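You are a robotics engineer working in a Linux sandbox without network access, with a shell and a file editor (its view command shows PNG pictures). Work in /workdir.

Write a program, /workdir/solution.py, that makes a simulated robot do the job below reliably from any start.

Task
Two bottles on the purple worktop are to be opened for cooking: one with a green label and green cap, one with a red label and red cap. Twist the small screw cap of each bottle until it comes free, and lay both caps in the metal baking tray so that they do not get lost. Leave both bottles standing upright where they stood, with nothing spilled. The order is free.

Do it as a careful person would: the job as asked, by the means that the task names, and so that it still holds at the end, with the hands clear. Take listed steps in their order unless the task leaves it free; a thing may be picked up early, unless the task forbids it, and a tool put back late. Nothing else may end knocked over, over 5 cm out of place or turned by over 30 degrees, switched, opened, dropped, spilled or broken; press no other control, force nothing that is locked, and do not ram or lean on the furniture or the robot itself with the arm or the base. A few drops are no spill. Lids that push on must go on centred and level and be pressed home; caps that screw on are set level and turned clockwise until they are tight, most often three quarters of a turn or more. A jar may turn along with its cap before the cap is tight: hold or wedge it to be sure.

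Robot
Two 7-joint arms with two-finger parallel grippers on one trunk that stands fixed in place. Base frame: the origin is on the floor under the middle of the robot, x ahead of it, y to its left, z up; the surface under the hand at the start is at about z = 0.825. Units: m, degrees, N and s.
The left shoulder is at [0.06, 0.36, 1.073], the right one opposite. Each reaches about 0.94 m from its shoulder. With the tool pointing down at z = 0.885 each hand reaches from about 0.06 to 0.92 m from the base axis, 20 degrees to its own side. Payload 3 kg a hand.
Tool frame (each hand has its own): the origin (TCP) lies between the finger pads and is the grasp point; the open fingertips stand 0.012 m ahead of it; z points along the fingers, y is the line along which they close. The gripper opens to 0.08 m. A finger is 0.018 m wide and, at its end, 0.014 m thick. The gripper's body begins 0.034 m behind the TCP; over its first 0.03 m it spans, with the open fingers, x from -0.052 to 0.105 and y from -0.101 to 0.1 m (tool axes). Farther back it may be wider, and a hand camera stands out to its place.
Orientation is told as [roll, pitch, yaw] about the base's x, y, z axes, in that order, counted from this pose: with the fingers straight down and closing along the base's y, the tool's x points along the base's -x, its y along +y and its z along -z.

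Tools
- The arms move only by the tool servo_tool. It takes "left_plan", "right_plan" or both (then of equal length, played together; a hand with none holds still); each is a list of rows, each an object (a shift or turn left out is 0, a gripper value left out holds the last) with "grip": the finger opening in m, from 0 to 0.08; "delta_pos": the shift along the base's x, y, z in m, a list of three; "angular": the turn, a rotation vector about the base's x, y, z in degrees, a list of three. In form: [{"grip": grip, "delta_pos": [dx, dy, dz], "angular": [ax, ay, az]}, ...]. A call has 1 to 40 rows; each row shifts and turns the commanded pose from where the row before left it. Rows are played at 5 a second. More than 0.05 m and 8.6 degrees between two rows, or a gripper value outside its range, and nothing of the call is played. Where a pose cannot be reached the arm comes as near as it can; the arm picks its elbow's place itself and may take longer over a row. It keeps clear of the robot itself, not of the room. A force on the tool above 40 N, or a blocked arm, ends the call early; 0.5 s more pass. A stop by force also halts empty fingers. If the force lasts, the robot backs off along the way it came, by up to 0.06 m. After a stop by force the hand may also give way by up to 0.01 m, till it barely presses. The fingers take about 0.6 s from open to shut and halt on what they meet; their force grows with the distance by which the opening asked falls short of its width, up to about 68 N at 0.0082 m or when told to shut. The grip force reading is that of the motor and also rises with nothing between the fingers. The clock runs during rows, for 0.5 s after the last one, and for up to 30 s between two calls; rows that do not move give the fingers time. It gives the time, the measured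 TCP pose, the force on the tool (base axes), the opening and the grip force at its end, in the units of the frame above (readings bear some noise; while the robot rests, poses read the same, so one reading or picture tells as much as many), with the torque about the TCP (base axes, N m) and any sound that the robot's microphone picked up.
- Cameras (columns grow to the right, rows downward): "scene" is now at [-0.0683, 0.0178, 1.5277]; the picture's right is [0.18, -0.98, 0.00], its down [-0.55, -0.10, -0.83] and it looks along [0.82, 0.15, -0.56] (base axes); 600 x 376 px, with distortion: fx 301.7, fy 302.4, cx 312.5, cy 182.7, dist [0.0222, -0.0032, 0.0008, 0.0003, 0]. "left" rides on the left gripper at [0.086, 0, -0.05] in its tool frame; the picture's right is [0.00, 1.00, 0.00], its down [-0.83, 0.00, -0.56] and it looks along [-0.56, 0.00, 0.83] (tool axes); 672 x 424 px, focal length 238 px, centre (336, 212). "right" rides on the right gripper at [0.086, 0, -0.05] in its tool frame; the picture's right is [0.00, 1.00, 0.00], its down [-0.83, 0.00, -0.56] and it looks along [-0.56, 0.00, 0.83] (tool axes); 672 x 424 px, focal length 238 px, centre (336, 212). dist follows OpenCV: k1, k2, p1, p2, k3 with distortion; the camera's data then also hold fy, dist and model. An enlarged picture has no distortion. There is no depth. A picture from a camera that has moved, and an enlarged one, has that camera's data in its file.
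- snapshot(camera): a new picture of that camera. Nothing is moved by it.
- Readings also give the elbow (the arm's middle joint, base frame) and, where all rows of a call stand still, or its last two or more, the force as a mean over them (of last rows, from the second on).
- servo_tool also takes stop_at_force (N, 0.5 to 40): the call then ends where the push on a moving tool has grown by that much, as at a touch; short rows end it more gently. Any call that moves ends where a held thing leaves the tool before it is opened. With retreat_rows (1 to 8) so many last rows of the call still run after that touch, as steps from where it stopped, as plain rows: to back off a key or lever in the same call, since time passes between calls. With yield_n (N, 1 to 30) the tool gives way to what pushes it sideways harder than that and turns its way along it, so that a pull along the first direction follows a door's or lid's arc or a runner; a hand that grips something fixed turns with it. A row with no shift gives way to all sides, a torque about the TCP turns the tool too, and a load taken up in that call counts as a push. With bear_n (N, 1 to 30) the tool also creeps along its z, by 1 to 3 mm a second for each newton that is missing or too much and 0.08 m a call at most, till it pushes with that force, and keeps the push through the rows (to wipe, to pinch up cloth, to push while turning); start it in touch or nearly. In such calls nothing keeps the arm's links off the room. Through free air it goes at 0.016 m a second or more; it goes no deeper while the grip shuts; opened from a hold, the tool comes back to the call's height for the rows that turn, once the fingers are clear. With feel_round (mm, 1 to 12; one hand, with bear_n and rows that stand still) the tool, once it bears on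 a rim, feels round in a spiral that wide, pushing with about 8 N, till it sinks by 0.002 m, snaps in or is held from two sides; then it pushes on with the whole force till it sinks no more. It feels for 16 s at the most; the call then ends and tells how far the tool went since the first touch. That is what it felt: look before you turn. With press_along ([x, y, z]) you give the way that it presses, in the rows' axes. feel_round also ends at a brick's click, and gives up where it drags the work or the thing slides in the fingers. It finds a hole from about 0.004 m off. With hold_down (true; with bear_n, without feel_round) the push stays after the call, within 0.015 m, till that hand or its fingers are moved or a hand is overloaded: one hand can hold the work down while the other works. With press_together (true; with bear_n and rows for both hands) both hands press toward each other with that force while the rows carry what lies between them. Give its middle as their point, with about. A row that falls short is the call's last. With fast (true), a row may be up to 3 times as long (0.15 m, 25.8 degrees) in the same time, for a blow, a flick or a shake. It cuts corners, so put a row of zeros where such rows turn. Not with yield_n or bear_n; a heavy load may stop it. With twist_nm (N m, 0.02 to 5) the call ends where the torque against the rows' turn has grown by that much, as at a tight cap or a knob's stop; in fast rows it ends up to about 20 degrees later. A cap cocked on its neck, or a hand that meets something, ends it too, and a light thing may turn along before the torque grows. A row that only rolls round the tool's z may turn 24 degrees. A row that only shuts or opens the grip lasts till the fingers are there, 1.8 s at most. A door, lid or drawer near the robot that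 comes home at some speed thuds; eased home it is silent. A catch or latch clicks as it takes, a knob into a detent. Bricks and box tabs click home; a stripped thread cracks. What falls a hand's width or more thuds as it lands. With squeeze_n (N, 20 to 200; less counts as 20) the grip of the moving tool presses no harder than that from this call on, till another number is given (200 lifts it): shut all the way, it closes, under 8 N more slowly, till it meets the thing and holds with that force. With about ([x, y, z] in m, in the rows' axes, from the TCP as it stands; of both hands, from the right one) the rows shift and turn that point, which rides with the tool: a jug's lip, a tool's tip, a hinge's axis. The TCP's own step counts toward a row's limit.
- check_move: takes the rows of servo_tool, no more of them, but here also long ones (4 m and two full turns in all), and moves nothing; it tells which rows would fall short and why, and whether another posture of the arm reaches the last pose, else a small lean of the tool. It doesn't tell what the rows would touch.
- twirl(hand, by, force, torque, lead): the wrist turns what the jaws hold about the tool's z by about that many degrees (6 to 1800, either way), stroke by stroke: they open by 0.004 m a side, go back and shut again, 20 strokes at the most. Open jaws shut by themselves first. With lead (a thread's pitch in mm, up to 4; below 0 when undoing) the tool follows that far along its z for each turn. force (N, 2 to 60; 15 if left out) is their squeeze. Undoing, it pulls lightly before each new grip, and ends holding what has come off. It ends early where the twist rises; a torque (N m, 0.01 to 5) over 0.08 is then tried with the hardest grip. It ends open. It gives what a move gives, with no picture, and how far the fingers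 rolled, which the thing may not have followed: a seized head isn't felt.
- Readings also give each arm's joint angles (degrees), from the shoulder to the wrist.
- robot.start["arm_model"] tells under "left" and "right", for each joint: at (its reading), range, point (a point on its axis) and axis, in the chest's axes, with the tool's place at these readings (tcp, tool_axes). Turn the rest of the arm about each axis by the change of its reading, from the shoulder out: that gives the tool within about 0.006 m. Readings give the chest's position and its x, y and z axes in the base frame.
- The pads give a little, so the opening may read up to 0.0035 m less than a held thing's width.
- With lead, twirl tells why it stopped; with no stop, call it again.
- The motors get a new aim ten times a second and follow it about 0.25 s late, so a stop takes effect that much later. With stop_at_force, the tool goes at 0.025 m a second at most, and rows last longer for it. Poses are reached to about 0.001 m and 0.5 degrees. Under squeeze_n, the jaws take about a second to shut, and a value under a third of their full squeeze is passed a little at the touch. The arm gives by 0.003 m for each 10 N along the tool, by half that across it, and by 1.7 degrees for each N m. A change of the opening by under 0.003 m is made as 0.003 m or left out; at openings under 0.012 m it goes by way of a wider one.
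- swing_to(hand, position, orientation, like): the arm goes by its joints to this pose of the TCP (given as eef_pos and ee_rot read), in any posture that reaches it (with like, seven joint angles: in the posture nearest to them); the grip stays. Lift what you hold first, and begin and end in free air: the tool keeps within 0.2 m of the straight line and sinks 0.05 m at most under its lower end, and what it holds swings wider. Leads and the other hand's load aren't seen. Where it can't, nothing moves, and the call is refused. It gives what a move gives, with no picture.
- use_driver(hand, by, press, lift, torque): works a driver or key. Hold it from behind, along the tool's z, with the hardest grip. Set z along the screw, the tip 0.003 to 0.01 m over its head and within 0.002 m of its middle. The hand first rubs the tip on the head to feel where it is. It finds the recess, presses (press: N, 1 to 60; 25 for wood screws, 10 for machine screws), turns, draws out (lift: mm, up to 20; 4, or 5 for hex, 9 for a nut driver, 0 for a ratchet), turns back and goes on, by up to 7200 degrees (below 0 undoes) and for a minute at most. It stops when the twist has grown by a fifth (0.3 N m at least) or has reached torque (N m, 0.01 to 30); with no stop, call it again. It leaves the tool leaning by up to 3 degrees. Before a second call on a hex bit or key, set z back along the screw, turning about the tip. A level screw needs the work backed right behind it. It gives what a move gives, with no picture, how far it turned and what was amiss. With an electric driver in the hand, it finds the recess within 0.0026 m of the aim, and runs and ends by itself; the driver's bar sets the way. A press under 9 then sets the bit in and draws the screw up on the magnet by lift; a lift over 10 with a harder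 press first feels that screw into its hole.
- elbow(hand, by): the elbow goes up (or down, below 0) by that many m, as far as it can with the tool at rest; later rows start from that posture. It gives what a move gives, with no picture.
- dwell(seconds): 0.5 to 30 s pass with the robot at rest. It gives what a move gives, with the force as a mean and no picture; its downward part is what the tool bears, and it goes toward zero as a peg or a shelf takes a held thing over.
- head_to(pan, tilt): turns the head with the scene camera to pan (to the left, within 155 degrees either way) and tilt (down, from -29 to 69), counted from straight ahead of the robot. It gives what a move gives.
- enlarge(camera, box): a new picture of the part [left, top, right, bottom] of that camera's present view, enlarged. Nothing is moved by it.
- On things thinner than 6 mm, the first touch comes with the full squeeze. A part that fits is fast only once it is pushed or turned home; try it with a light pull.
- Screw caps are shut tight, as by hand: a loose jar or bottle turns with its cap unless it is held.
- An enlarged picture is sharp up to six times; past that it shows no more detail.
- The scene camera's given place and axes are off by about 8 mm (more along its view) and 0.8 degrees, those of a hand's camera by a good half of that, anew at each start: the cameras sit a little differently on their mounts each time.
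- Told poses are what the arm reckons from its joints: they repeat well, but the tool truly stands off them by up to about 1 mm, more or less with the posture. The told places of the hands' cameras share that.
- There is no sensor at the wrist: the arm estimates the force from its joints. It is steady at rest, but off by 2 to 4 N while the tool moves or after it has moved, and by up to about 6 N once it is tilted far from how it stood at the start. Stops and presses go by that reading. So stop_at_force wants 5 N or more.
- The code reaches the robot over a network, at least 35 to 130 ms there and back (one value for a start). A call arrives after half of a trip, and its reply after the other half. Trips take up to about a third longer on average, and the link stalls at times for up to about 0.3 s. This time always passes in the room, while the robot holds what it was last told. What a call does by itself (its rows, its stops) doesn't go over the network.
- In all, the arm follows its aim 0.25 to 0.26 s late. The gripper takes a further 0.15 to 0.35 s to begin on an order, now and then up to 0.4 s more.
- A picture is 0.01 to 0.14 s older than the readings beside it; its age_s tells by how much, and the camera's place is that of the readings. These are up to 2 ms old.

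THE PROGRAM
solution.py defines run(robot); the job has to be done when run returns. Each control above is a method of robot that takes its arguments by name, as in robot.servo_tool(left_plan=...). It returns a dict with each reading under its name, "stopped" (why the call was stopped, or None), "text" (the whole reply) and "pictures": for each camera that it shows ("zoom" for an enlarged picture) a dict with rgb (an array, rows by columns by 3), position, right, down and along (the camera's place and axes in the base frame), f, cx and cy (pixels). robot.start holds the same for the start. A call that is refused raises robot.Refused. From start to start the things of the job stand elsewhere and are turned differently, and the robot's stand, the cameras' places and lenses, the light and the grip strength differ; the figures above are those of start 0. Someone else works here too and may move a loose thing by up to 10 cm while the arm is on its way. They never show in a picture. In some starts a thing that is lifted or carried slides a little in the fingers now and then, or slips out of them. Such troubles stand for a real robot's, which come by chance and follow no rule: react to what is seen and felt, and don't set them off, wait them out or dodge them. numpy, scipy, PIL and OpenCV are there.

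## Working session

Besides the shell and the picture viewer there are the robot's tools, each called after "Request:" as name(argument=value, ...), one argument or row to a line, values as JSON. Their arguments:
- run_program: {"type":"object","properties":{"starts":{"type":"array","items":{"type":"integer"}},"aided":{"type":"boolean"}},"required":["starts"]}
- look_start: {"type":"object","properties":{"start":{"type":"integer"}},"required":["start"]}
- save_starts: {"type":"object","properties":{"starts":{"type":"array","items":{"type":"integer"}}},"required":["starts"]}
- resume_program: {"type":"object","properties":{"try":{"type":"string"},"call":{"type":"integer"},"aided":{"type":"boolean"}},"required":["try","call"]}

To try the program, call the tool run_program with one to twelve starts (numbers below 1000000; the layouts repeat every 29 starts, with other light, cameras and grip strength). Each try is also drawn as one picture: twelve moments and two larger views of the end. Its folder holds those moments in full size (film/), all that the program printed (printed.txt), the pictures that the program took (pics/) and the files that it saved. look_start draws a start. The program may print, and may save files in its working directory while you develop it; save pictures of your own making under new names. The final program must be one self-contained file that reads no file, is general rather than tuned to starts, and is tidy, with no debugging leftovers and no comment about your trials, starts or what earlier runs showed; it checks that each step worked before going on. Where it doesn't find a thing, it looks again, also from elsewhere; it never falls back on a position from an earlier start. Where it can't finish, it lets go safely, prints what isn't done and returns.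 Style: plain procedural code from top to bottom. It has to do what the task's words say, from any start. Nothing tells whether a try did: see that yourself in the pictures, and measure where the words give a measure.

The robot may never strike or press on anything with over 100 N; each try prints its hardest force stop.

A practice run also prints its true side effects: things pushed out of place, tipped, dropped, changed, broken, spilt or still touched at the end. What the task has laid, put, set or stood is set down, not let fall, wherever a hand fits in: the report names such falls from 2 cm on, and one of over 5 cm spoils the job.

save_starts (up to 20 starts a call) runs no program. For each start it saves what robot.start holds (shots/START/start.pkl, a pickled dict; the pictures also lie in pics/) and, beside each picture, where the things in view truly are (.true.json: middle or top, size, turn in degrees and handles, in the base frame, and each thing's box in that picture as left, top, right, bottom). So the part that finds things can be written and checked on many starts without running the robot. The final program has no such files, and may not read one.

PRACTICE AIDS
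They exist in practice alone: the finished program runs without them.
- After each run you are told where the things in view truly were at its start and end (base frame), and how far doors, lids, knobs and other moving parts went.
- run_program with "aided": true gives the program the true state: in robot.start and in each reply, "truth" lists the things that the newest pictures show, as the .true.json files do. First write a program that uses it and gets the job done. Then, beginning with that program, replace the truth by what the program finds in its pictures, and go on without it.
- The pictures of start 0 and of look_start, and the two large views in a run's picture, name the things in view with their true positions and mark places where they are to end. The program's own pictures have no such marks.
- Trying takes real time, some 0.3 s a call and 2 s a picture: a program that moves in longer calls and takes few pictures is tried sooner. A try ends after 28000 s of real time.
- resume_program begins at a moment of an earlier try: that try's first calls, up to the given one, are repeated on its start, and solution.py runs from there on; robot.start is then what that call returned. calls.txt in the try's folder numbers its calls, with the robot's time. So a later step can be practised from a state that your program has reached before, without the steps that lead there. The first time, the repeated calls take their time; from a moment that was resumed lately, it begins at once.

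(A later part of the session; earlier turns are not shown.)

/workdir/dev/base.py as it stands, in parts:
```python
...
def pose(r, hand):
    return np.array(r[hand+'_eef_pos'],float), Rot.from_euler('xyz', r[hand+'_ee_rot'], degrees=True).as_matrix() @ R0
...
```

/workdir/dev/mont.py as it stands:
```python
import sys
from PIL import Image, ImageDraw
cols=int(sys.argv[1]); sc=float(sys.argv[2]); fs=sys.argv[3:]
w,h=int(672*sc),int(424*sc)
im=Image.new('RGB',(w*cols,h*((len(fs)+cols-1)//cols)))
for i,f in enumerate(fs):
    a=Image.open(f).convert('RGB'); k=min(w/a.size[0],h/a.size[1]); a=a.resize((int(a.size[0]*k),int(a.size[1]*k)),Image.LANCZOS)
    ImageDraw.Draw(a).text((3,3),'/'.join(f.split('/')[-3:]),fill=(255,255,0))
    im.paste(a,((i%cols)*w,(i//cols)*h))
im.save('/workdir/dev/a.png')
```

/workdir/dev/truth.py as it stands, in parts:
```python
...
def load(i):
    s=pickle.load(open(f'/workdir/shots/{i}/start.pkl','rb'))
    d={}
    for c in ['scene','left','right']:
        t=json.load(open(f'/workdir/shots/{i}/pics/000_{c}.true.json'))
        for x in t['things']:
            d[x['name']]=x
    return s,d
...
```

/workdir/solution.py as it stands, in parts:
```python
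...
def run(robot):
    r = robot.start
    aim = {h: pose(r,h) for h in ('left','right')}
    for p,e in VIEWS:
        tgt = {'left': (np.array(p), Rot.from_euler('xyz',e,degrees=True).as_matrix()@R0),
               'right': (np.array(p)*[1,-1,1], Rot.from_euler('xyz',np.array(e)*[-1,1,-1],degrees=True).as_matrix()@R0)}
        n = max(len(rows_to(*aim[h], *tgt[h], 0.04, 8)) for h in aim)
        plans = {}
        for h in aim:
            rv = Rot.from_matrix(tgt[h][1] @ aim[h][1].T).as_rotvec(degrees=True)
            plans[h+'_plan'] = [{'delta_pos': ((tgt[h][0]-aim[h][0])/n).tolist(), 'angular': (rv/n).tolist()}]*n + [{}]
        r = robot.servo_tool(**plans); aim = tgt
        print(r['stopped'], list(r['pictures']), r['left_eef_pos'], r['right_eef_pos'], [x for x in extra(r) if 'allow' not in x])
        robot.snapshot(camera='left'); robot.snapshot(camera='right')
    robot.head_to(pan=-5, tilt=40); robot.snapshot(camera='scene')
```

Request:
run_program(
  starts=[0,1,3,8,11,15,23,26],
)

```text
start 0: the program ran to its end; ended at 12 s after 17 calls; force stops 0; side effects: none; picture: runs/005_start0/film.png
truly, at the start (base frame, m): verjuice bottle middle [0.63, 0.381, 0.949], turned -153.0 degrees; baking tray middle [0.663, -0.138, 0.837], turned 170.0 degrees; vinegar bottle middle [0.813, 0.086, 0.949], turned 74.0 degrees; lid middle [0.63, 0.381, 1.068], turned -153.0 degrees; lid middle [0.813, 0.086, 1.068], turned 74.0 degrees
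truly, at the end (base frame, m): verjuice bottle middle [0.63, 0.381, 0.949], turned -153.0 degrees; baking tray middle [0.663, -0.138, 0.837], turned 170.0 degrees; vinegar bottle middle [0.813, 0.086, 0.949], turned 74.0 degrees; lid middle [0.63, 0.381, 1.068], turned -153.0 degrees; lid middle [0.813, 0.086, 1.068], turned 74.0 degrees; heater adapter cord middle [0.788, -0.559, 1.296]
None [] [0.5001, 0.3, 1.2703] [0.499, -0.2998, 1.2697] []
None [] [0.4997, 0.3598, 1.2509] [0.5, -0.3594, 1.2502] []
None [] [0.6006, 0.2997, 1.2196] [0.6008, -0.2995, 1.2194] []
None [] [0.5196, 0.2398, 1.2509] [0.5197, -0.2392, 1.2506] []
None [] [0.4801, 0.2697, 1.22] [0.4795, -0.2691, 1.2198] []

start 1: the program ran to its end; ended at 13 s after 17 calls; force stops 0; side effects: none; picture: runs/005_start1/film.png
truly, at the start (base frame, m): verjuice bottle middle [0.827, 0.279, 0.949], turned -41.0 degrees; baking tray middle [0.688, -0.414, 0.837], turned 54.0 degrees; vinegar bottle middle [0.547, 0.102, 0.949], turned -120.0 degrees; lid middle [0.547, 0.102, 1.068], turned -120.0 degrees; lid middle [0.827, 0.279, 1.068], turned -41.0 degrees
truly, at the end (base frame, m): verjuice bottle middle [0.827, 0.279, 0.949], turned -41.0 degrees; baking tray middle [0.688, -0.414, 0.837], turned 54.0 degrees; vinegar bottle middle [0.547, 0.102, 0.949], turned -120.0 degrees; lid middle [0.547, 0.102, 1.068], turned -120.0 degrees; lid middle [0.827, 0.279, 1.068], turned -41.0 degrees; heater adapter cord middle [0.788, -0.509, 1.296]
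None [] [0.4991, 0.3004, 1.2701] [0.5, -0.3, 1.2697] []
None [] [0.4993, 0.3601, 1.2498] [0.4999, -0.3606, 1.2504] []
None [] [0.5997, 0.2998, 1.2208] [0.5998, -0.3, 1.2201] []
None [] [0.5199, 0.2397, 1.2503] [0.5206, -0.2396, 1.2498] []
None [] [0.4795, 0.2704, 1.2209] [0.48, -0.2699, 1.2206] []

start 3: the program ran to its end; ended at 11 s after 17 calls; force stops 0; side effects: none; picture: runs/005_start3/film.png
truly, at the start (base frame, m): verjuice bottle middle [0.727, 0.124, 0.949], turned -19.0 degrees; baking tray middle [0.725, -0.431, 0.837], turned 47.0 degrees; vinegar bottle middle [0.845, 0.058, 0.949], turned 96.0 degrees; lid middle [0.727, 0.124, 1.068], turned -19.0 degrees; lid middle [0.845, 0.058, 1.068], turned 96.0 degrees; heater adapter cord middle [0.838, -0.559, 1.296]
truly, at the end (base frame, m): verjuice bottle middle [0.727, 0.124, 0.949], turned -19.0 degrees; baking tray middle [0.725, -0.431, 0.837], turned 47.0 degrees; vinegar bottle middle [0.845, 0.058, 0.949], turned 96.0 degrees; lid middle [0.727, 0.124, 1.068], turned -19.0 degrees; lid middle [0.845, 0.058, 1.068], turned 96.0 degrees
None [] [0.5001, 0.3007, 1.2696] [0.5002, -0.3003, 1.2703] []
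None [] [0.4997, 0.3599, 1.2496] [0.5001, -0.3598, 1.2505] []
None [] [0.5996, 0.3005, 1.2206] [0.6001, -0.2995, 1.2202] []
None [] [0.52, 0.2402, 1.2504] [0.5202, -0.24, 1.251] []
None [] [0.48, 0.2699, 1.2202] [0.4805, -0.2699, 1.2201] []

start 8: the program ran to its end; ended at 12 s after 17 calls; force stops 0; side effects: none; picture: runs/005_start8/film.png
truly, at the start (base frame, m): verjuice bottle middle [0.891, 0.106, 0.949], turned 125.0 degrees; baking tray middle [0.719, -0.507, 0.837], turned -7.0 degrees; vinegar bottle middle [0.769, -0.304, 0.949], turned -12.0 degrees; lid middle [0.769, -0.304, 1.068], turned -12.0 degrees; lid middle [0.891, 0.106, 1.068], turned 125.0 degrees; heater adapter cord middle [0.838, -0.609, 1.296]
truly, at the end (base frame, m): verjuice bottle middle [0.891, 0.106, 0.949], turned 125.0 degrees; baking tray middle [0.719, -0.507, 0.837], turned -7.0 degrees; vinegar bottle middle [0.769, -0.304, 0.949], turned -12.0 degrees; lid middle [0.769, -0.304, 1.068], turned -12.0 degrees
None [] [0.4998, 0.3003, 1.2705] [0.4997, -0.2999, 1.27] []
None [] [0.4998, 0.3599, 1.2502] [0.5, -0.36, 1.2502] []
None [] [0.5996, 0.2998, 1.2208] [0.5999, -0.3003, 1.2207] []
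None [] [0.52, 0.24, 1.2508] [0.5201, -0.2397, 1.2499] []
None [] [0.48, 0.2699, 1.2207] [0.4801, -0.2693, 1.2207] []

start 11: the program ran to its end; ended at 13 s after 17 calls; force stops 0; side effects: none; picture: runs/005_start11/film.png
truly, at the start (base frame, m): verjuice bottle middle [0.573, -0.085, 0.949], turned 140.0 degrees; baking tray middle [0.684, -0.515, 0.837], turned 136.0 degrees; vinegar bottle middle [0.686, -0.052, 0.949], turned -111.0 degrees; lid middle [0.573, -0.085, 1.068], turned 140.0 degrees; lid middle [0.686, -0.052, 1.068], turned -111.0 degrees; heater adapter cord middle [0.788, -0.609, 1.296]
truly, at the end (base frame, m): verjuice bottle middle [0.573, -0.085, 0.949], turned 140.0 degrees; baking tray middle [0.684, -0.515, 0.837], turned 136.0 degrees; vinegar bottle middle [0.686, -0.052, 0.949], turned -111.0 degrees; lid middle [0.573, -0.085, 1.068], turned 140.0 degrees; lid middle [0.686, -0.052, 1.068], turned -111.0 degrees
None [] [0.5001, 0.2997, 1.2696] [0.5002, -0.3001, 1.2699] []
None [] [0.5002, 0.3602, 1.2501] [0.4996, -0.3595, 1.2504] []
None [] [0.6, 0.3002, 1.2202] [0.6002, -0.2994, 1.2206] []
None [] [0.5208, 0.2397, 1.2499] [0.5207, -0.2396, 1.2501] []
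None [] [0.4797, 0.2698, 1.2202] [0.4796, -0.2694, 1.2204] []

start 15: the program ran to its end; ended at 12 s after 17 calls; force stops 0; side effects: none; picture: runs/005_start15/film.png
truly, at the start (base frame, m): verjuice bottle middle [0.611, -0.082, 0.949], turned 20.0 degrees; baking tray middle [0.726, -0.431, 0.837], turned -88.0 degrees; vinegar bottle middle [0.765, -0.1, 0.949], turned -42.0 degrees; lid middle [0.611, -0.082, 1.068], turned 20.0 degrees; lid middle [0.765, -0.1, 1.068], turned -42.0 degrees; heater adapter cord middle [0.838, -0.509, 1.296]
truly, at the end (base frame, m): verjuice bottle middle [0.611, -0.082, 0.949], turned 20.0 degrees; baking tray middle [0.726, -0.431, 0.837], turned -88.0 degrees; vinegar bottle middle [0.765, -0.1, 0.949], turned -42.0 degrees; lid middle [0.611, -0.082, 1.068], turned 20.0 degrees; lid middle [0.765, -0.1, 1.068], turned -42.0 degrees; heater adapter cord middle [0.838, -0.509, 1.296]
None [] [0.5, 0.3008, 1.2705] [0.5001, -0.2997, 1.2701] []
None [] [0.5, 0.3602, 1.25] [0.4999, -0.3596, 1.2507] []
None [] [0.6004, 0.3, 1.2199] [0.6006, -0.2997, 1.2205] []
None [] [0.5207, 0.2401, 1.2504] [0.5206, -0.2397, 1.2503] []
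None [] [0.4801, 0.2697, 1.2207] [0.4802, -0.2698, 1.2208] []

start 23: the program ran to its end; ended at 12 s after 17 calls; force stops 0; side effects: none; picture: runs/005_start23/film.png
truly, at the start (base frame, m): verjuice bottle middle [0.741, 0.079, 0.949], turned 108.0 degrees; baking tray middle [0.68, -0.516, 0.837], turned -104.0 degrees; vinegar bottle middle [0.644, 0.125, 0.949], turned 83.0 degrees; lid middle [0.644, 0.125, 1.068], turned 83.0 degrees; lid middle [0.741, 0.079, 1.068], turned 108.0 degrees
truly, at the end (base frame, m): verjuice bottle middle [0.741, 0.079, 0.949], turned 108.0 degrees; baking tray middle [0.68, -0.516, 0.837], turned -104.0 degrees; vinegar bottle middle [0.644, 0.125, 0.949], turned 83.0 degrees; lid middle [0.644, 0.125, 1.068], turned 83.0 degrees; lid middle [0.741, 0.079, 1.068], turned 108.0 degrees
None [] [0.4998, 0.2998, 1.2702] [0.5, -0.3, 1.2693] []
None [] [0.4995, 0.3603, 1.2501] [0.5002, -0.36, 1.25] []
None [] [0.6002, 0.2999, 1.2207] [0.6004, -0.3002, 1.2201] []
None [] [0.5198, 0.2399, 1.2505] [0.5205, -0.2399, 1.2504] []
None [] [0.4804, 0.2701, 1.22] [0.4811, -0.2692, 1.2195] []

start 26: the program ran to its end; ended at 13 s after 17 calls; force stops 0; side effects: none; picture: runs/005_start26/film.png
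truly, at the start (base frame, m): verjuice bottle middle [0.576, -0.256, 0.949], turned -18.0 degrees; baking tray middle [0.682, -0.604, 0.837], turned -86.0 degrees; vinegar bottle middle [0.795, -0.208, 0.949], turned -130.0 degrees; lid middle [0.576, -0.256, 1.068], turned -18.0 degrees; lid middle [0.795, -0.208, 1.068], turned -130.0 degrees; heater adapter cord middle [0.838, -0.609, 1.296]
truly, at the end (base frame, m): verjuice bottle middle [0.576, -0.256, 0.949], turned -18.0 degrees; baking tray middle [0.682, -0.604, 0.837], turned -86.0 degrees; vinegar bottle middle [0.795, -0.208, 0.949], turned -130.0 degrees; lid middle [0.576, -0.256, 1.068], turned -18.0 degrees; lid middle [0.795, -0.208, 1.068], turned -130.0 degrees
None [] [0.5, 0.3001, 1.2697] [0.5007, -0.3002, 1.2701] []
None [] [0.5003, 0.3603, 1.25] [0.4998, -0.3602, 1.2498] []
None [] [0.6006, 0.2999, 1.2201] [0.5999, -0.3002, 1.2203] []
None [] [0.5207, 0.2397, 1.2501] [0.52, -0.2403, 1.2501] []
None [] [0.481, 0.2694, 1.2198] [0.4802, -0.2703, 1.2203] []
```

```bash
cd /workdir; python3 dev/mont.py 4 0.7 $(ls runs/005_start8/pics/*.png | grep -v 000_); ls runs/005_start8/pics | tr '\n' ' '
```

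```text
000_left.json 000_left.png 000_right.json 000_right.png 000_scene.json 000_scene.png 002_left.json 002_left.png 003_right.json 003_right.png 005_left.json 005_left.png 006_right.json 006_right.png 009_left.json 009_left.png 010_right.json 010_right.png 012_left.json 012_left.png 013_right.json 013_right.png 015_left.json 015_left.png 016_right.json 016_right.png 019_scene.json 019_scene.png 
```

View /workdir/dev/a.png

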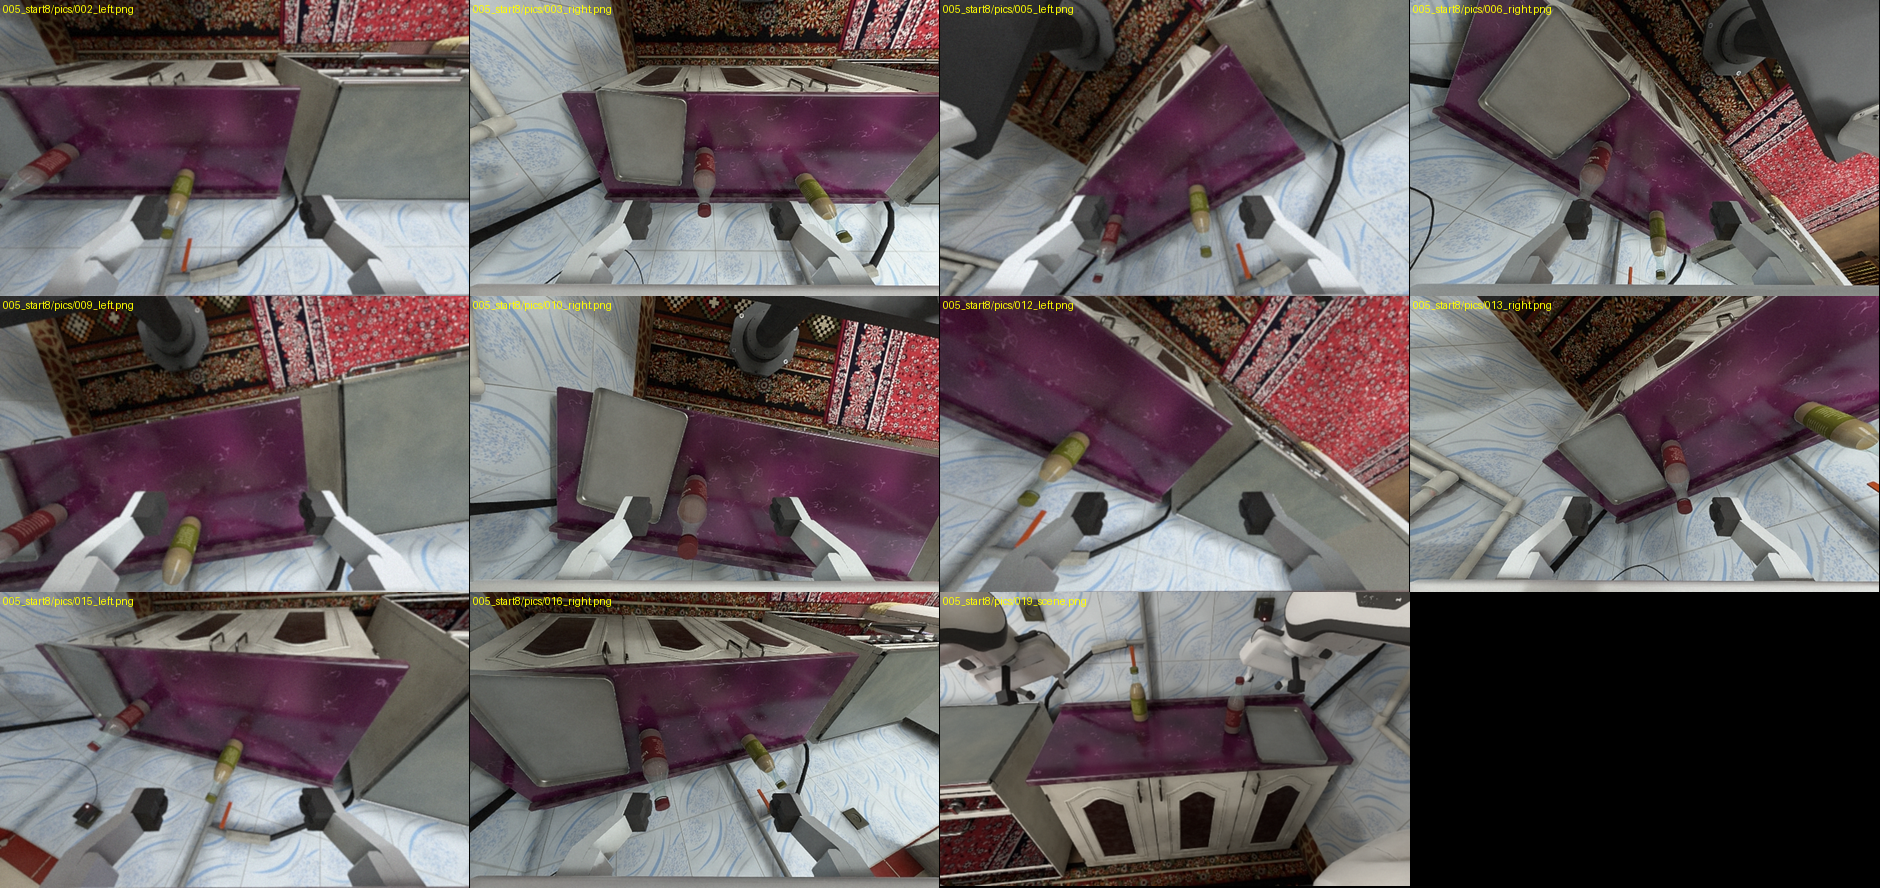

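```bash
cd /workdir; cat > dev/io_.py <<'E'
import glob, json, cv2, numpy as np
def loadpic(f):
    c=json.load(open(f[:-4]+'.json')); p={k:(np.array(v) if isinstance(v,list) else v) for k,v in c.items()}
    p['rgb']=cv2.imread(f)[...,::-1].copy(); p['file']=f; return p
def pics(run,cam): return [loadpic(f) for f in sorted(glob.glob(f'{run}/pics/*_{cam}.png'))]
E
cat > dev/t3.py <<'E'
exec(open('dev/base.py').read()); exec(open('dev/io_.py').read())
from scipy.optimize import least_squares
np.set_printoptions(precision=2, suppress=True, linewidth=200)
def axes(p): return np.column_stack([p['right'],p['down'],p['along']])
def calibrate(ps, verbose=False):
    sift=cv2.SIFT_create(nfeatures=3000, contrastThreshold=0.012, enable_precise_upscale=True)
    feats=[]
    for p in ps:
        k,d=sift.detectAndCompute(cv2.cvtColor(p['rgb'],cv2.COLOR_RGB2GRAY),None)
        uv=np.array([x.pt for x in k])
        ray=np.column_stack([(uv[:,0]+HALF-p['cx'])/p['f'],(uv[:,1]+HALF-p['cy'])/p['f'],np.ones(len(uv))])
        feats.append((uv,ray/np.linalg.norm(ray,axis=1,keepdims=True),np.sqrt(d/d.sum(1,keepdims=True))))
    I,J,A,B=[],[],[],[]
    for i in range(len(ps)):
        for j in range(i):
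            for m,n in cv2.BFMatcher().knnMatch(feats[i][2],feats[j][2],k=2):
                if m.distance<0.8*n.distance and np.linalg.norm(feats[i][0][m.queryIdx]-feats[j][0][m.trainIdx])>4:
                    I.append(i);J.append(j);A.append(feats[i][1][m.queryIdx]);B.append(feats[j][1][m.trainIdx])
    I,J,A,B=map(np.array,(I,J,A,B))
    Rs=np.array([axes(p) for p in ps]); Ps=np.array([p['position'] for p in ps])
    def res(x):
        Rc=Rs@Rot.from_rotvec(x[3:]).as_matrix(); P=Ps+Rs@x[:3]
        a=np.einsum('nij,nj->ni',Rc[I],A); b=np.einsum('nij,nj->ni',Rc[J],B); t=P[I]-P[J]
        na=np.cross(t,a); nb=np.cross(t,b)
        return np.sum(na*b,1)/np.sqrt(np.sum(na**2+nb**2,1))*240
    x=np.zeros(6)
    for sc in (3,1,0.4):
        s=least_squares(lambda x:np.r_[res(x),x[:3]/0.02],x,loss='cauchy',f_scale=sc,x_scale=0.01); x=s.x
    r=res(x); ok=np.abs(r)<1
    cov=np.linalg.inv(s.jac.T@s.jac)*0.3**2
    return x,len(r),ok.sum(),np.std(r[ok]),np.sqrt(np.diag(cov))
import sys
for HALF in (0.5,):
  for st in [0,1,3,8,11,15,23,26]:
    for cam in ('left','right'):
        ps=pics(f'runs/005_start{st}',cam); t=time.time()
        x,n,k,sd,sig=calibrate(ps); x2=calibrate(ps[1:])[0];x3=calibrate([ps[i] for i in (0,2,3,4)])[0]
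        print(st,cam,x[:3]*1000,np.degrees(x[3:]),n,k,round(sd,2),sig[:3]*1000,np.degrees(sig[3:]),'|',(x2-x)[:3]*1000,(x3-x)[:3]*1000,round(time.time()-t,1))
E
python3 dev/t3.py
```

```text
0 left [-0.7  -0.51  2.31] [ 0.35  0.64 -0.45] 4712 3764 0.24 [0.23 0.41 0.32] [0.02 0.01 0.01] | [ 0.34 -0.76  1.04] [ 0.74  1.61 -5.13] 3.4
0 right [-1.03  2.73 -1.57] [-0.36  0.09 -0.07] 2394 1540 0.22 [0.31 0.41 0.46] [0.02 0.02 0.02] | [ 51.67  37.76 -47.94] [-0.49  1.22  0.77] 1.8
1 left [1.67 0.33 0.96] [-0.07 -0.07 -0.42] 3301 2509 0.23 [0.31 0.5  0.44] [0.02 0.02 0.01] | [-0.27  0.01 -0.34] [0.8  0.08 0.1 ] 2.3
1 right [ 4.48 -0.62  4.53] [-0.   -0.   -0.28] 2619 1619 0.22 [0.27 0.32 0.39] [0.02 0.02 0.02] | [-0.21 -0.32  0.37] [-0.22 -0.18 -0.44] 2.4
3 left [ 1.2   0.53 -8.56] [ 0.13  0.74 -0.17] 5576 4478 0.19 [0.29 0.42 0.3 ] [0.02 0.01 0.01] | [-0.18  0.07  0.16] [ 0.31 -0.01 -0.08] 3.4
3 right [0.69 0.71 2.61] [-0.1  -0.28  0.6 ] 4726 3487 0.23 [0.17 0.26 0.27] [0.01 0.01 0.01] | [ 0.39  0.23 -1.53] [-0.18 -0.49  0.92] 3.5
8 left [0.43 3.44 2.  ] [-0.3   0.17  0.07] 4246 3434 0.23 [0.32 0.39 0.35] [0.02 0.02 0.01] | [-0.09 -0.2  -0.37] [ 0.76 -0.27  0.37] 3.5
8 right [ -5.18  -1.46 -13.21] [ 0.68 -0.01 -0.16] 4873 3772 0.22 [0.3  0.39 0.36] [0.02 0.01 0.01] | [-0.54 -0.06  0.59] [ 0.21  0.16 -1.33] 3.0
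11 left [-3.28  2.11  1.62] [-0.17  0.27  0.07] 4267 3277 0.22 [0.22 0.33 0.27] [0.02 0.01 0.01] | [ 0.16 -0.31 -0.05] [ 0.33 -0.46  0.67] 3.5
11 right [ 4.96 -4.16 -3.34] [-0.08 -0.15 -0.05] 4710 3506 0.21 [0.26 0.36 0.35] [0.02 0.02 0.01] | [ 0.23 -0.07  0.09] [-0.35 -0.45  1.48] 3.4
15 left [-2.76 -2.3   7.31] [-0.17  0.14  0.19] 3133 2334 0.21 [0.42 0.49 0.38] [0.02 0.02 0.01] | [ 1.05  0.81 -1.77] [ 1.89 -0.95  1.85] 1.9
15 right [-0.08 -5.07  9.  ] [ 0.02 -0.01  0.12] 6281 5128 0.21 [0.18 0.31 0.29] [0.02 0.01 0.01] | [ 0.16  0.35 -0.14] [-0.05 -0.42  1.94] 3.6
23 left [ 0.81 -2.71  4.72] [ 0.75 -0.14 -0.07] 5657 4411 0.2 [0.27 0.34 0.25] [0.02 0.01 0.01] | [0.34 0.05 0.13] [ 0.84  0.13 -0.92] 3.4
23 right [-1.5  -0.06  3.51] [-0.14  0.18 -0.17] 2981 2120 0.23 [0.34 0.32 0.34] [0.02 0.02 0.02] | [-0.67 -0.64 -0.25] [-0.43 -0.11  0.27] 2.3
26 left [ 1.02  3.77 -4.81] [-0.39 -0.4  -0.21] 5274 4293 0.19 [0.27 0.38 0.31] [0.02 0.01 0.01] | [ 0.57 -0.4   0.72] [-0.71  0.1  -0.49] 3.4
26 right [-2.05 -1.51 -1.14] [-0.43  0.33  0.34] 5362 4024 0.21 [0.25 0.36 0.33] [0.02 0.01 0.01] | [-0.15  0.59 -0.52] [-0.65  0.17 -0.84] 3.5
```

```bash
cd /workdir; cat > dev/cal.py <<'E'
from scipy.optimize import least_squares
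def axes_of(pic):
    return np.column_stack([pic['right'], pic['down'], pic['along']])
def matches(pics):
    sift = cv2.SIFT_create(nfeatures=3000, contrastThreshold=0.012, enable_precise_upscale=True)
    found = []
    for pic in pics:
        keys, desc = sift.detectAndCompute(cv2.cvtColor(pic['rgb'], cv2.COLOR_RGB2GRAY), None)
        uv = np.array([k.pt for k in keys]) + 0.5
        rays = np.column_stack([(uv - [pic['cx'], pic['cy']]) / pic['f'], np.ones(len(uv))])
        found.append((rays / np.linalg.norm(rays, axis=1, keepdims=True), np.sqrt(desc / desc.sum(1, keepdims=True))))
    pairs = []
    for i in range(len(pics)):
        for j in range(i):
            for m, n in cv2.BFMatcher().knnMatch(found[i][1], found[j][1], k=2):
                a, b = found[i][0][m.queryIdx], found[j][0][m.trainIdx]
                if m.distance < 0.8 * n.distance and np.linalg.norm(a - b) > 0.02:
                    pairs.append([i, j, *a, *b])
    return np.array(pairs)
def calibrate(pics, pairs, wob=(0.0002,0.0002)):
    i, j, a, b = pairs[:, 0].astype(int), pairs[:, 1].astype(int), pairs[:, 2:5], pairs[:, 5:]
    Rs = np.array([axes_of(p) for p in pics]); Ps = np.array([p['position'] for p in pics]); n=len(pics)
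    def miss(x):
        d = x[:6] + (x[6:].reshape(n,6) if len(x)>6 else np.zeros((n,6)))
        R = Rs @ Rot.from_rotvec(d[:,3:]).as_matrix(); P = Ps + np.einsum('nij,nj->ni',Rs,d[:,:3])
        ra, rb, t = np.einsum('nij,nj->ni', R[i], a), np.einsum('nij,nj->ni', R[j], b), P[i] - P[j]
        na, nb = np.cross(t, ra), np.cross(t, rb)
        return np.sum(na * rb, 1) / np.sqrt(np.sum(na ** 2 + nb ** 2, 1)) * pics[0]['f']
    x = np.zeros(6)
    keep = np.abs(miss(x)) < 8
    i, j, a, b = i[keep], j[keep], a[keep], b[keep]
    for scale in (2, 0.4):
        x = least_squares(miss, x, loss='cauchy', f_scale=scale, x_scale=0.01, bounds=(-0.03, 0.03)).x
    if wob:
        keep = np.abs(miss(x)) < 1.5
        i, j, a, b = i[keep], j[keep], a[keep], b[keep]
        w = np.tile([0.3/wob[0]]*3+[0.3/wob[1]]*3, n)
        def f(x):
            r=miss(x); return np.r_[r/(1+(r/0.4)**2)**0.25, x[6:]*w]
        x = least_squares(f, np.r_[x,np.zeros(6*n)], x_scale=0.01).x
    return x, miss(x)
def corrected(pic, x):
    R = axes_of(pic); Rc = R @ Rot.from_rotvec(x[3:6]).as_matrix()
    return dict(pic, position=pic['position'] + R @ x[:3], right=Rc[:,0], down=Rc[:,1], along=Rc[:,2])
E
cat > dev/t4.py <<'E'
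exec(open('dev/base.py').read()); exec(open('dev/io_.py').read()); exec(open('dev/cal.py').read())
np.set_printoptions(precision=2, suppress=True, linewidth=200)
out=[]; store={}
for st in [0,1,3,8,11,15,23,26]:
    s=pickle.load(open(f'shots/{st}/start.pkl','rb'))
    for cam in ('left','right'):
        ps=pics(f'runs/005_start{st}',cam); pr=matches(ps)
        x0,r0=calibrate(ps,pr,None); x1,r1=calibrate(ps,pr)
        store[st,cam]=(x0,x1[:6])
        print(st,cam,x0[:3]*1000,x1[:3]*1000,np.degrees(x0[3:6]),np.degrees(x1[3:6]),np.median(np.abs(r0)).round(3),np.median(np.abs(r1)).round(3), np.abs(x1[6:].reshape(-1,6)[:,:3]).max()*1000//0.01/100)
        p,R=pose(s,cam); row=[]
        for x in (x0,x1):
            c=corrected(ps[0],x); k=8000
            Z,Y=np.meshgrid(np.arange(0.018,-0.014,-1/k),np.r_[np.arange(-0.058,-0.034,1/k),np.arange(0.034,0.058,1/k)],indexing='ij')
            W=np.stack([np.full_like(Y,0.009),Y,Z],-1)@R.T+p
            C=(W-c['position'])@axes_of(c); u=c['f']*C[...,0]/C[...,2]+c['cx']-0.5; v=c['f']*C[...,1]/C[...,2]+c['cy']-0.5
            o=cv2.remap(np.median([q['rgb'] for q in ps],0).astype('u1')[...,::-1].copy(),u.astype('f4'),v.astype('f4'),cv2.INTER_CUBIC)
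            o=(255*(o/255)**0.6).astype('u1')
            for z in (0.012,0): o[int((0.018-z)*k),::4]=(0,255,0)
            for col in (int(0.018*k),int(0.030*k)): o[::4,col]=(0,255,0)
            row.append(o)
        out.append(row)
pickle.dump(store,open('dev/cal.pkl','wb'))
for m in (0,1):
    cv2.imwrite(f'dev/f{m}.png',np.vstack([np.hstack([out[i*4+j][m] for j in range(4)]) for i in range(4)]))
E
python3 dev/t4.py
```

```text
0 left [-0.77 -0.32  2.39] [-0.25 -0.59  2.3 ] [ 0.36  0.64 -0.45] [ 0.39  0.57 -0.4 ] 0.11 0.082 0.3
0 right [-1.36  2.51 -1.42] [-1.47  3.29 -1.15] [-0.36  0.1  -0.06] [-0.32  0.09 -0.04] 0.097 0.067 0.22
1 left [1.6  0.45 0.92] [1.42 0.88 0.47] [-0.07 -0.07 -0.42] [-0.05 -0.05 -0.44] 0.085 0.074 0.17
1 right [ 4.1  -0.83  4.62] [ 4.55 -0.74  4.53] [-0.01  0.01 -0.28] [-0.01 -0.01 -0.26] 0.099 0.076 0.19
3 left [ 1.08  0.66 -8.5 ] [ 1.02  0.89 -8.51] [ 0.14  0.74 -0.17] [ 0.15  0.74 -0.15] 0.075 0.062 0.23
3 right [0.59 0.66 2.63] [0.73 0.89 2.02] [-0.11 -0.27  0.61] [-0.1  -0.27  0.62] 0.103 0.083 0.21
8 left [0.37 3.5  2.01] [0.1  3.53 1.7 ] [-0.3   0.17  0.07] [-0.29  0.18  0.06] 0.101 0.092 0.13
8 right [ -5.34  -1.43 -13.14] [ -5.42  -1.34 -13.35] [ 0.69 -0.   -0.15] [ 0.69 -0.   -0.15] 0.099 0.079 0.19
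11 left [-3.23  2.17  1.65] [-3.44  2.    1.84] [-0.17  0.26  0.07] [-0.17  0.28  0.06] 0.097 0.084 0.16
11 right [ 4.81 -4.15 -3.22] [ 4.88 -4.2  -3.14] [-0.07 -0.14 -0.05] [-0.07 -0.14 -0.06] 0.101 0.087 0.16
15 left [-2.62 -2.19  7.27] [-2.78 -1.54  6.43] [-0.17  0.13  0.19] [-0.15  0.12  0.2 ] 0.104 0.065 0.24
15 right [-0.16 -5.04  9.06] [-0.06 -4.81  9.3 ] [ 0.02 -0.    0.12] [0.05 0.03 0.04] 0.098 0.077 0.19
23 left [ 0.77 -2.43  4.74] [ 1.07 -2.38  4.66] [ 0.76 -0.14 -0.07] [ 0.76 -0.15 -0.08] 0.08 0.07 0.24
23 right [-1.81 -0.17  3.56] [-1.97 -0.51  4.16] [-0.14  0.19 -0.16] [-0.15  0.2  -0.15] 0.091 0.081 0.18
26 left [ 1.06  3.86 -4.75] [ 1.5   3.64 -4.93] [-0.39 -0.4  -0.21] [-0.38 -0.41 -0.21] 0.075 0.065 0.25
26 right [-2.15 -1.56 -1.12] [-2.   -0.94 -0.95] [-0.43  0.33  0.35] [-0.4   0.34  0.33] 0.082 0.07 0.17
```

View /workdir/dev/f1.png

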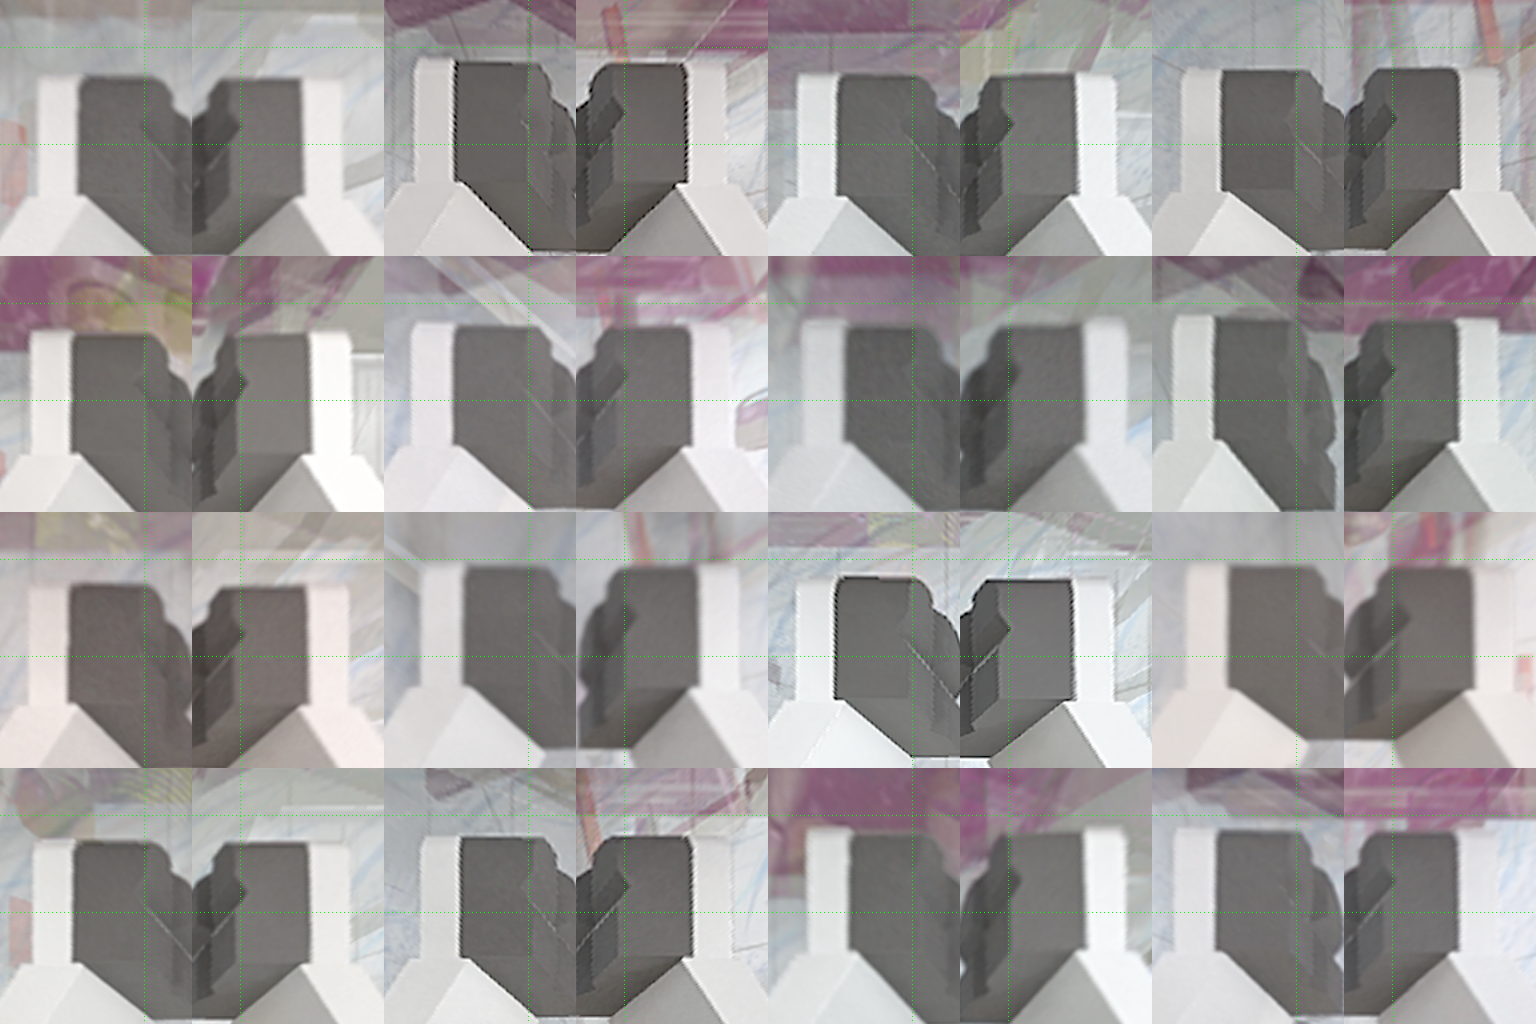

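```bash
cd /workdir; cat > dev/t5.py <<'E'
exec(open('dev/base.py').read()); exec(open('dev/io_.py').read()); exec(open('dev/cal.py').read())
import sys; sys.path.insert(0,'dev'); from truth import load
np.set_printoptions(precision=2, suppress=True, linewidth=200)
def proj(c,W):
    C=(W-c['position'])@axes_of(c); return np.stack([c['f']*C[...,0]/C[...,2]+c['cx']-0.5, c['f']*C[...,1]/C[...,2]+c['cy']-0.5],-1)
def wb(rgb):
    a=rgb.reshape(-1,3).astype(float); mx=a.max(1); mn=a.min(1)
    m=(mx>90)&(mx<250)&((mx-mn)<0.25*mx)
    g=np.median(a[m]/a[m].mean(1,keepdims=True),0); return g
S={}
for i in range(40):
    s,d=load(i)
    for cam in ('left','right','scene'):
        c=s['pictures'][cam]; g=wb(c['rgb']); S.setdefault('gain',[]).append(g*100)
        im=cv2.GaussianBlur((c['rgb']/g/255).astype('f4'),(0,0),0.8); hsv=cv2.cvtColor(im,cv2.COLOR_RGB2HSV)
        def samp(k,W):
            uv=np.round(proj(c,np.array(W))).astype(int); ok=(uv[:,0]>3)&(uv[:,0]<im.shape[1]-3)&(uv[:,1]>3)&(uv[:,1]<(270 if cam!='scene' else 370))
            if ok.mean()<0.9: return
            v=hsv[uv[ok,1],uv[ok,0]]; v[:,0]=(v[:,0]+150)%360-150; S.setdefault(k,[]).append(np.median(v,0)*[1,100,100])
        for nm in ('verjuice bottle','vinegar bottle'):
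            b=np.array(d[nm]['centre']); t=c['position']-b; a=np.arctan2(t[1],t[0])
            if np.hypot(*t[:2])<0.2: continue
            samp(nm+' label',[[b[0]+.034*np.cos(a+k),b[1]+.034*np.sin(a+k),0.825+h] for k in np.linspace(-.5,.5,5) for h in np.linspace(.05,.09,5)])
            samp(nm+' foot',[[b[0]+.034*np.cos(a+k),b[1]+.034*np.sin(a+k),0.825+0.016] for k in np.linspace(-.3,.3,5)])
            samp(nm+' cap',[[b[0],b[1],1.07]])
        t=np.array(d['baking tray']['centre']); samp('tray',[[t[0]+x,t[1]+y,0.83] for x in (-.08,0,.08) for y in (-.08,0,.08)])
        for x in (0.62,0.72,0.85):
          for y in (-0.1,0.1,0.3): samp('top',[[x+u,y+v,0.825] for u in (-.04,0,.04) for v in (-.07,0,.07)])
for k,v in S.items():
    v=np.array(v); print(k,len(v)); print(np.percentile(v,[1,5,15,50,85,95,99],axis=0).T)
cal=pickle.load(open('dev/cal.pkl','rb')); ims=[]
for st in (0,8,15,26):
    row=[]
    for cam in ('left','right'):
        c=corrected(pics(f'runs/005_start{st}',cam)[1],cal[st,cam][0])
        X,Y=np.meshgrid(np.arange(1.2,0.4,-0.002),np.arange(0.8,-1.0,-0.002),indexing='ij')
        uv=proj(c,np.stack([X,Y,np.full_like(X,0.825)],-1)).astype('f4')
        o=cv2.remap(c['rgb'][...,::-1].copy(),uv[...,0],uv[...,1],cv2.INTER_LINEAR)
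        for x in np.arange(0.5,1.2,0.1):
            r=int(round((1.2-x)/0.002)); o[r,::5]=(0,255,0); cv2.putText(o,'%.1f'%x,(0,r),0,0.4,(0,255,255))
        for y in np.arange(-0.9,0.8,0.1):
            r=int(round((0.8-y)/0.002)); o[::5,r]=(0,255,0); cv2.putText(o,'%.1f'%y,(r-10,10),0,0.35,(0,0,255))
        row.append(o)
    ims.append(np.hstack(row))
cv2.imwrite('dev/a.png',np.vstack(ims[:3]))
E
python3 dev/t5.py
```

```text
gain 120
[[ 96.19  96.99  98.01 100.   103.23 105.06 107.11]
 [ 98.46  98.8   99.24 100.14 100.86 101.15 101.51]
 [ 94.63  95.65  96.95  99.44 101.51 102.79 103.91]]
verjuice bottle label 108
[[47.39 51.16 52.99 55.31 57.26 58.33 59.39]
 [50.47 52.7  56.23 61.48 67.05 69.81 71.12]
 [21.57 24.1  27.84 36.18 45.38 49.48 54.75]]
verjuice bottle foot 113
[[-29.   -13.88  11.17  29.07  34.99  40.5   53.37]
 [ 25.29  28.39  31.17  39.22  43.01  57.05  62.84]
 [ 20.31  27.25  30.79  39.24  48.85  52.25  56.09]]
verjuice bottle cap 74
[[-148.13   49.72   53.78   55.49   59.04  129.68  202.4 ]
 [   4.25    6.04   38.05   55.49   64.05   66.67   69.51]
 [  21.22   25.87   29.42   37.27   46.73   71.35   82.4 ]]
vinegar bottle label 107
[[-6.1  -5.35 -4.49 -3.35 -1.14  0.52 34.39]
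 [33.61 48.19 52.46 62.31 66.2  67.18 68.59]
 [22.93 26.18 27.87 33.92 39.74 43.37 55.75]]
vinegar bottle foot 113
[[-38.23 -31.67 -13.74   2.28   6.41  11.98  36.8 ]
 [ 16.65  21.96  24.75  27.66  36.42  60.24  67.32]
 [ 17.21  21.74  27.12  32.86  38.28  44.87  56.51]]
tray 96
[[ 32.19  33.03  34.34  45.74 159.8  185.17 191.91]
 [  1.28   1.53   1.97   4.09  12.67  16.98  19.46]
 [ 32.53  33.95  37.24  43.62  52.74  55.99  59.55]]
top 1046
[[-49.68 -45.46 -41.74 -34.52 -25.88  16.7   36.43]
 [  4.98  26.96  33.06  42.61  52.01  55.87  59.71]
 [ 21.63  24.51  27.04  32.05  40.27  45.29  51.73]]
vinegar bottle cap 58
[[-113.84  -94.18  -16.27   -3.95   -0.35    1.21    2.87]
 [   2.4     5.38   16.04   51.97   58.78   60.87   63.08]
 [  23.74   24.38   26.42   34.37   44.57   54.37   64.94]]
```

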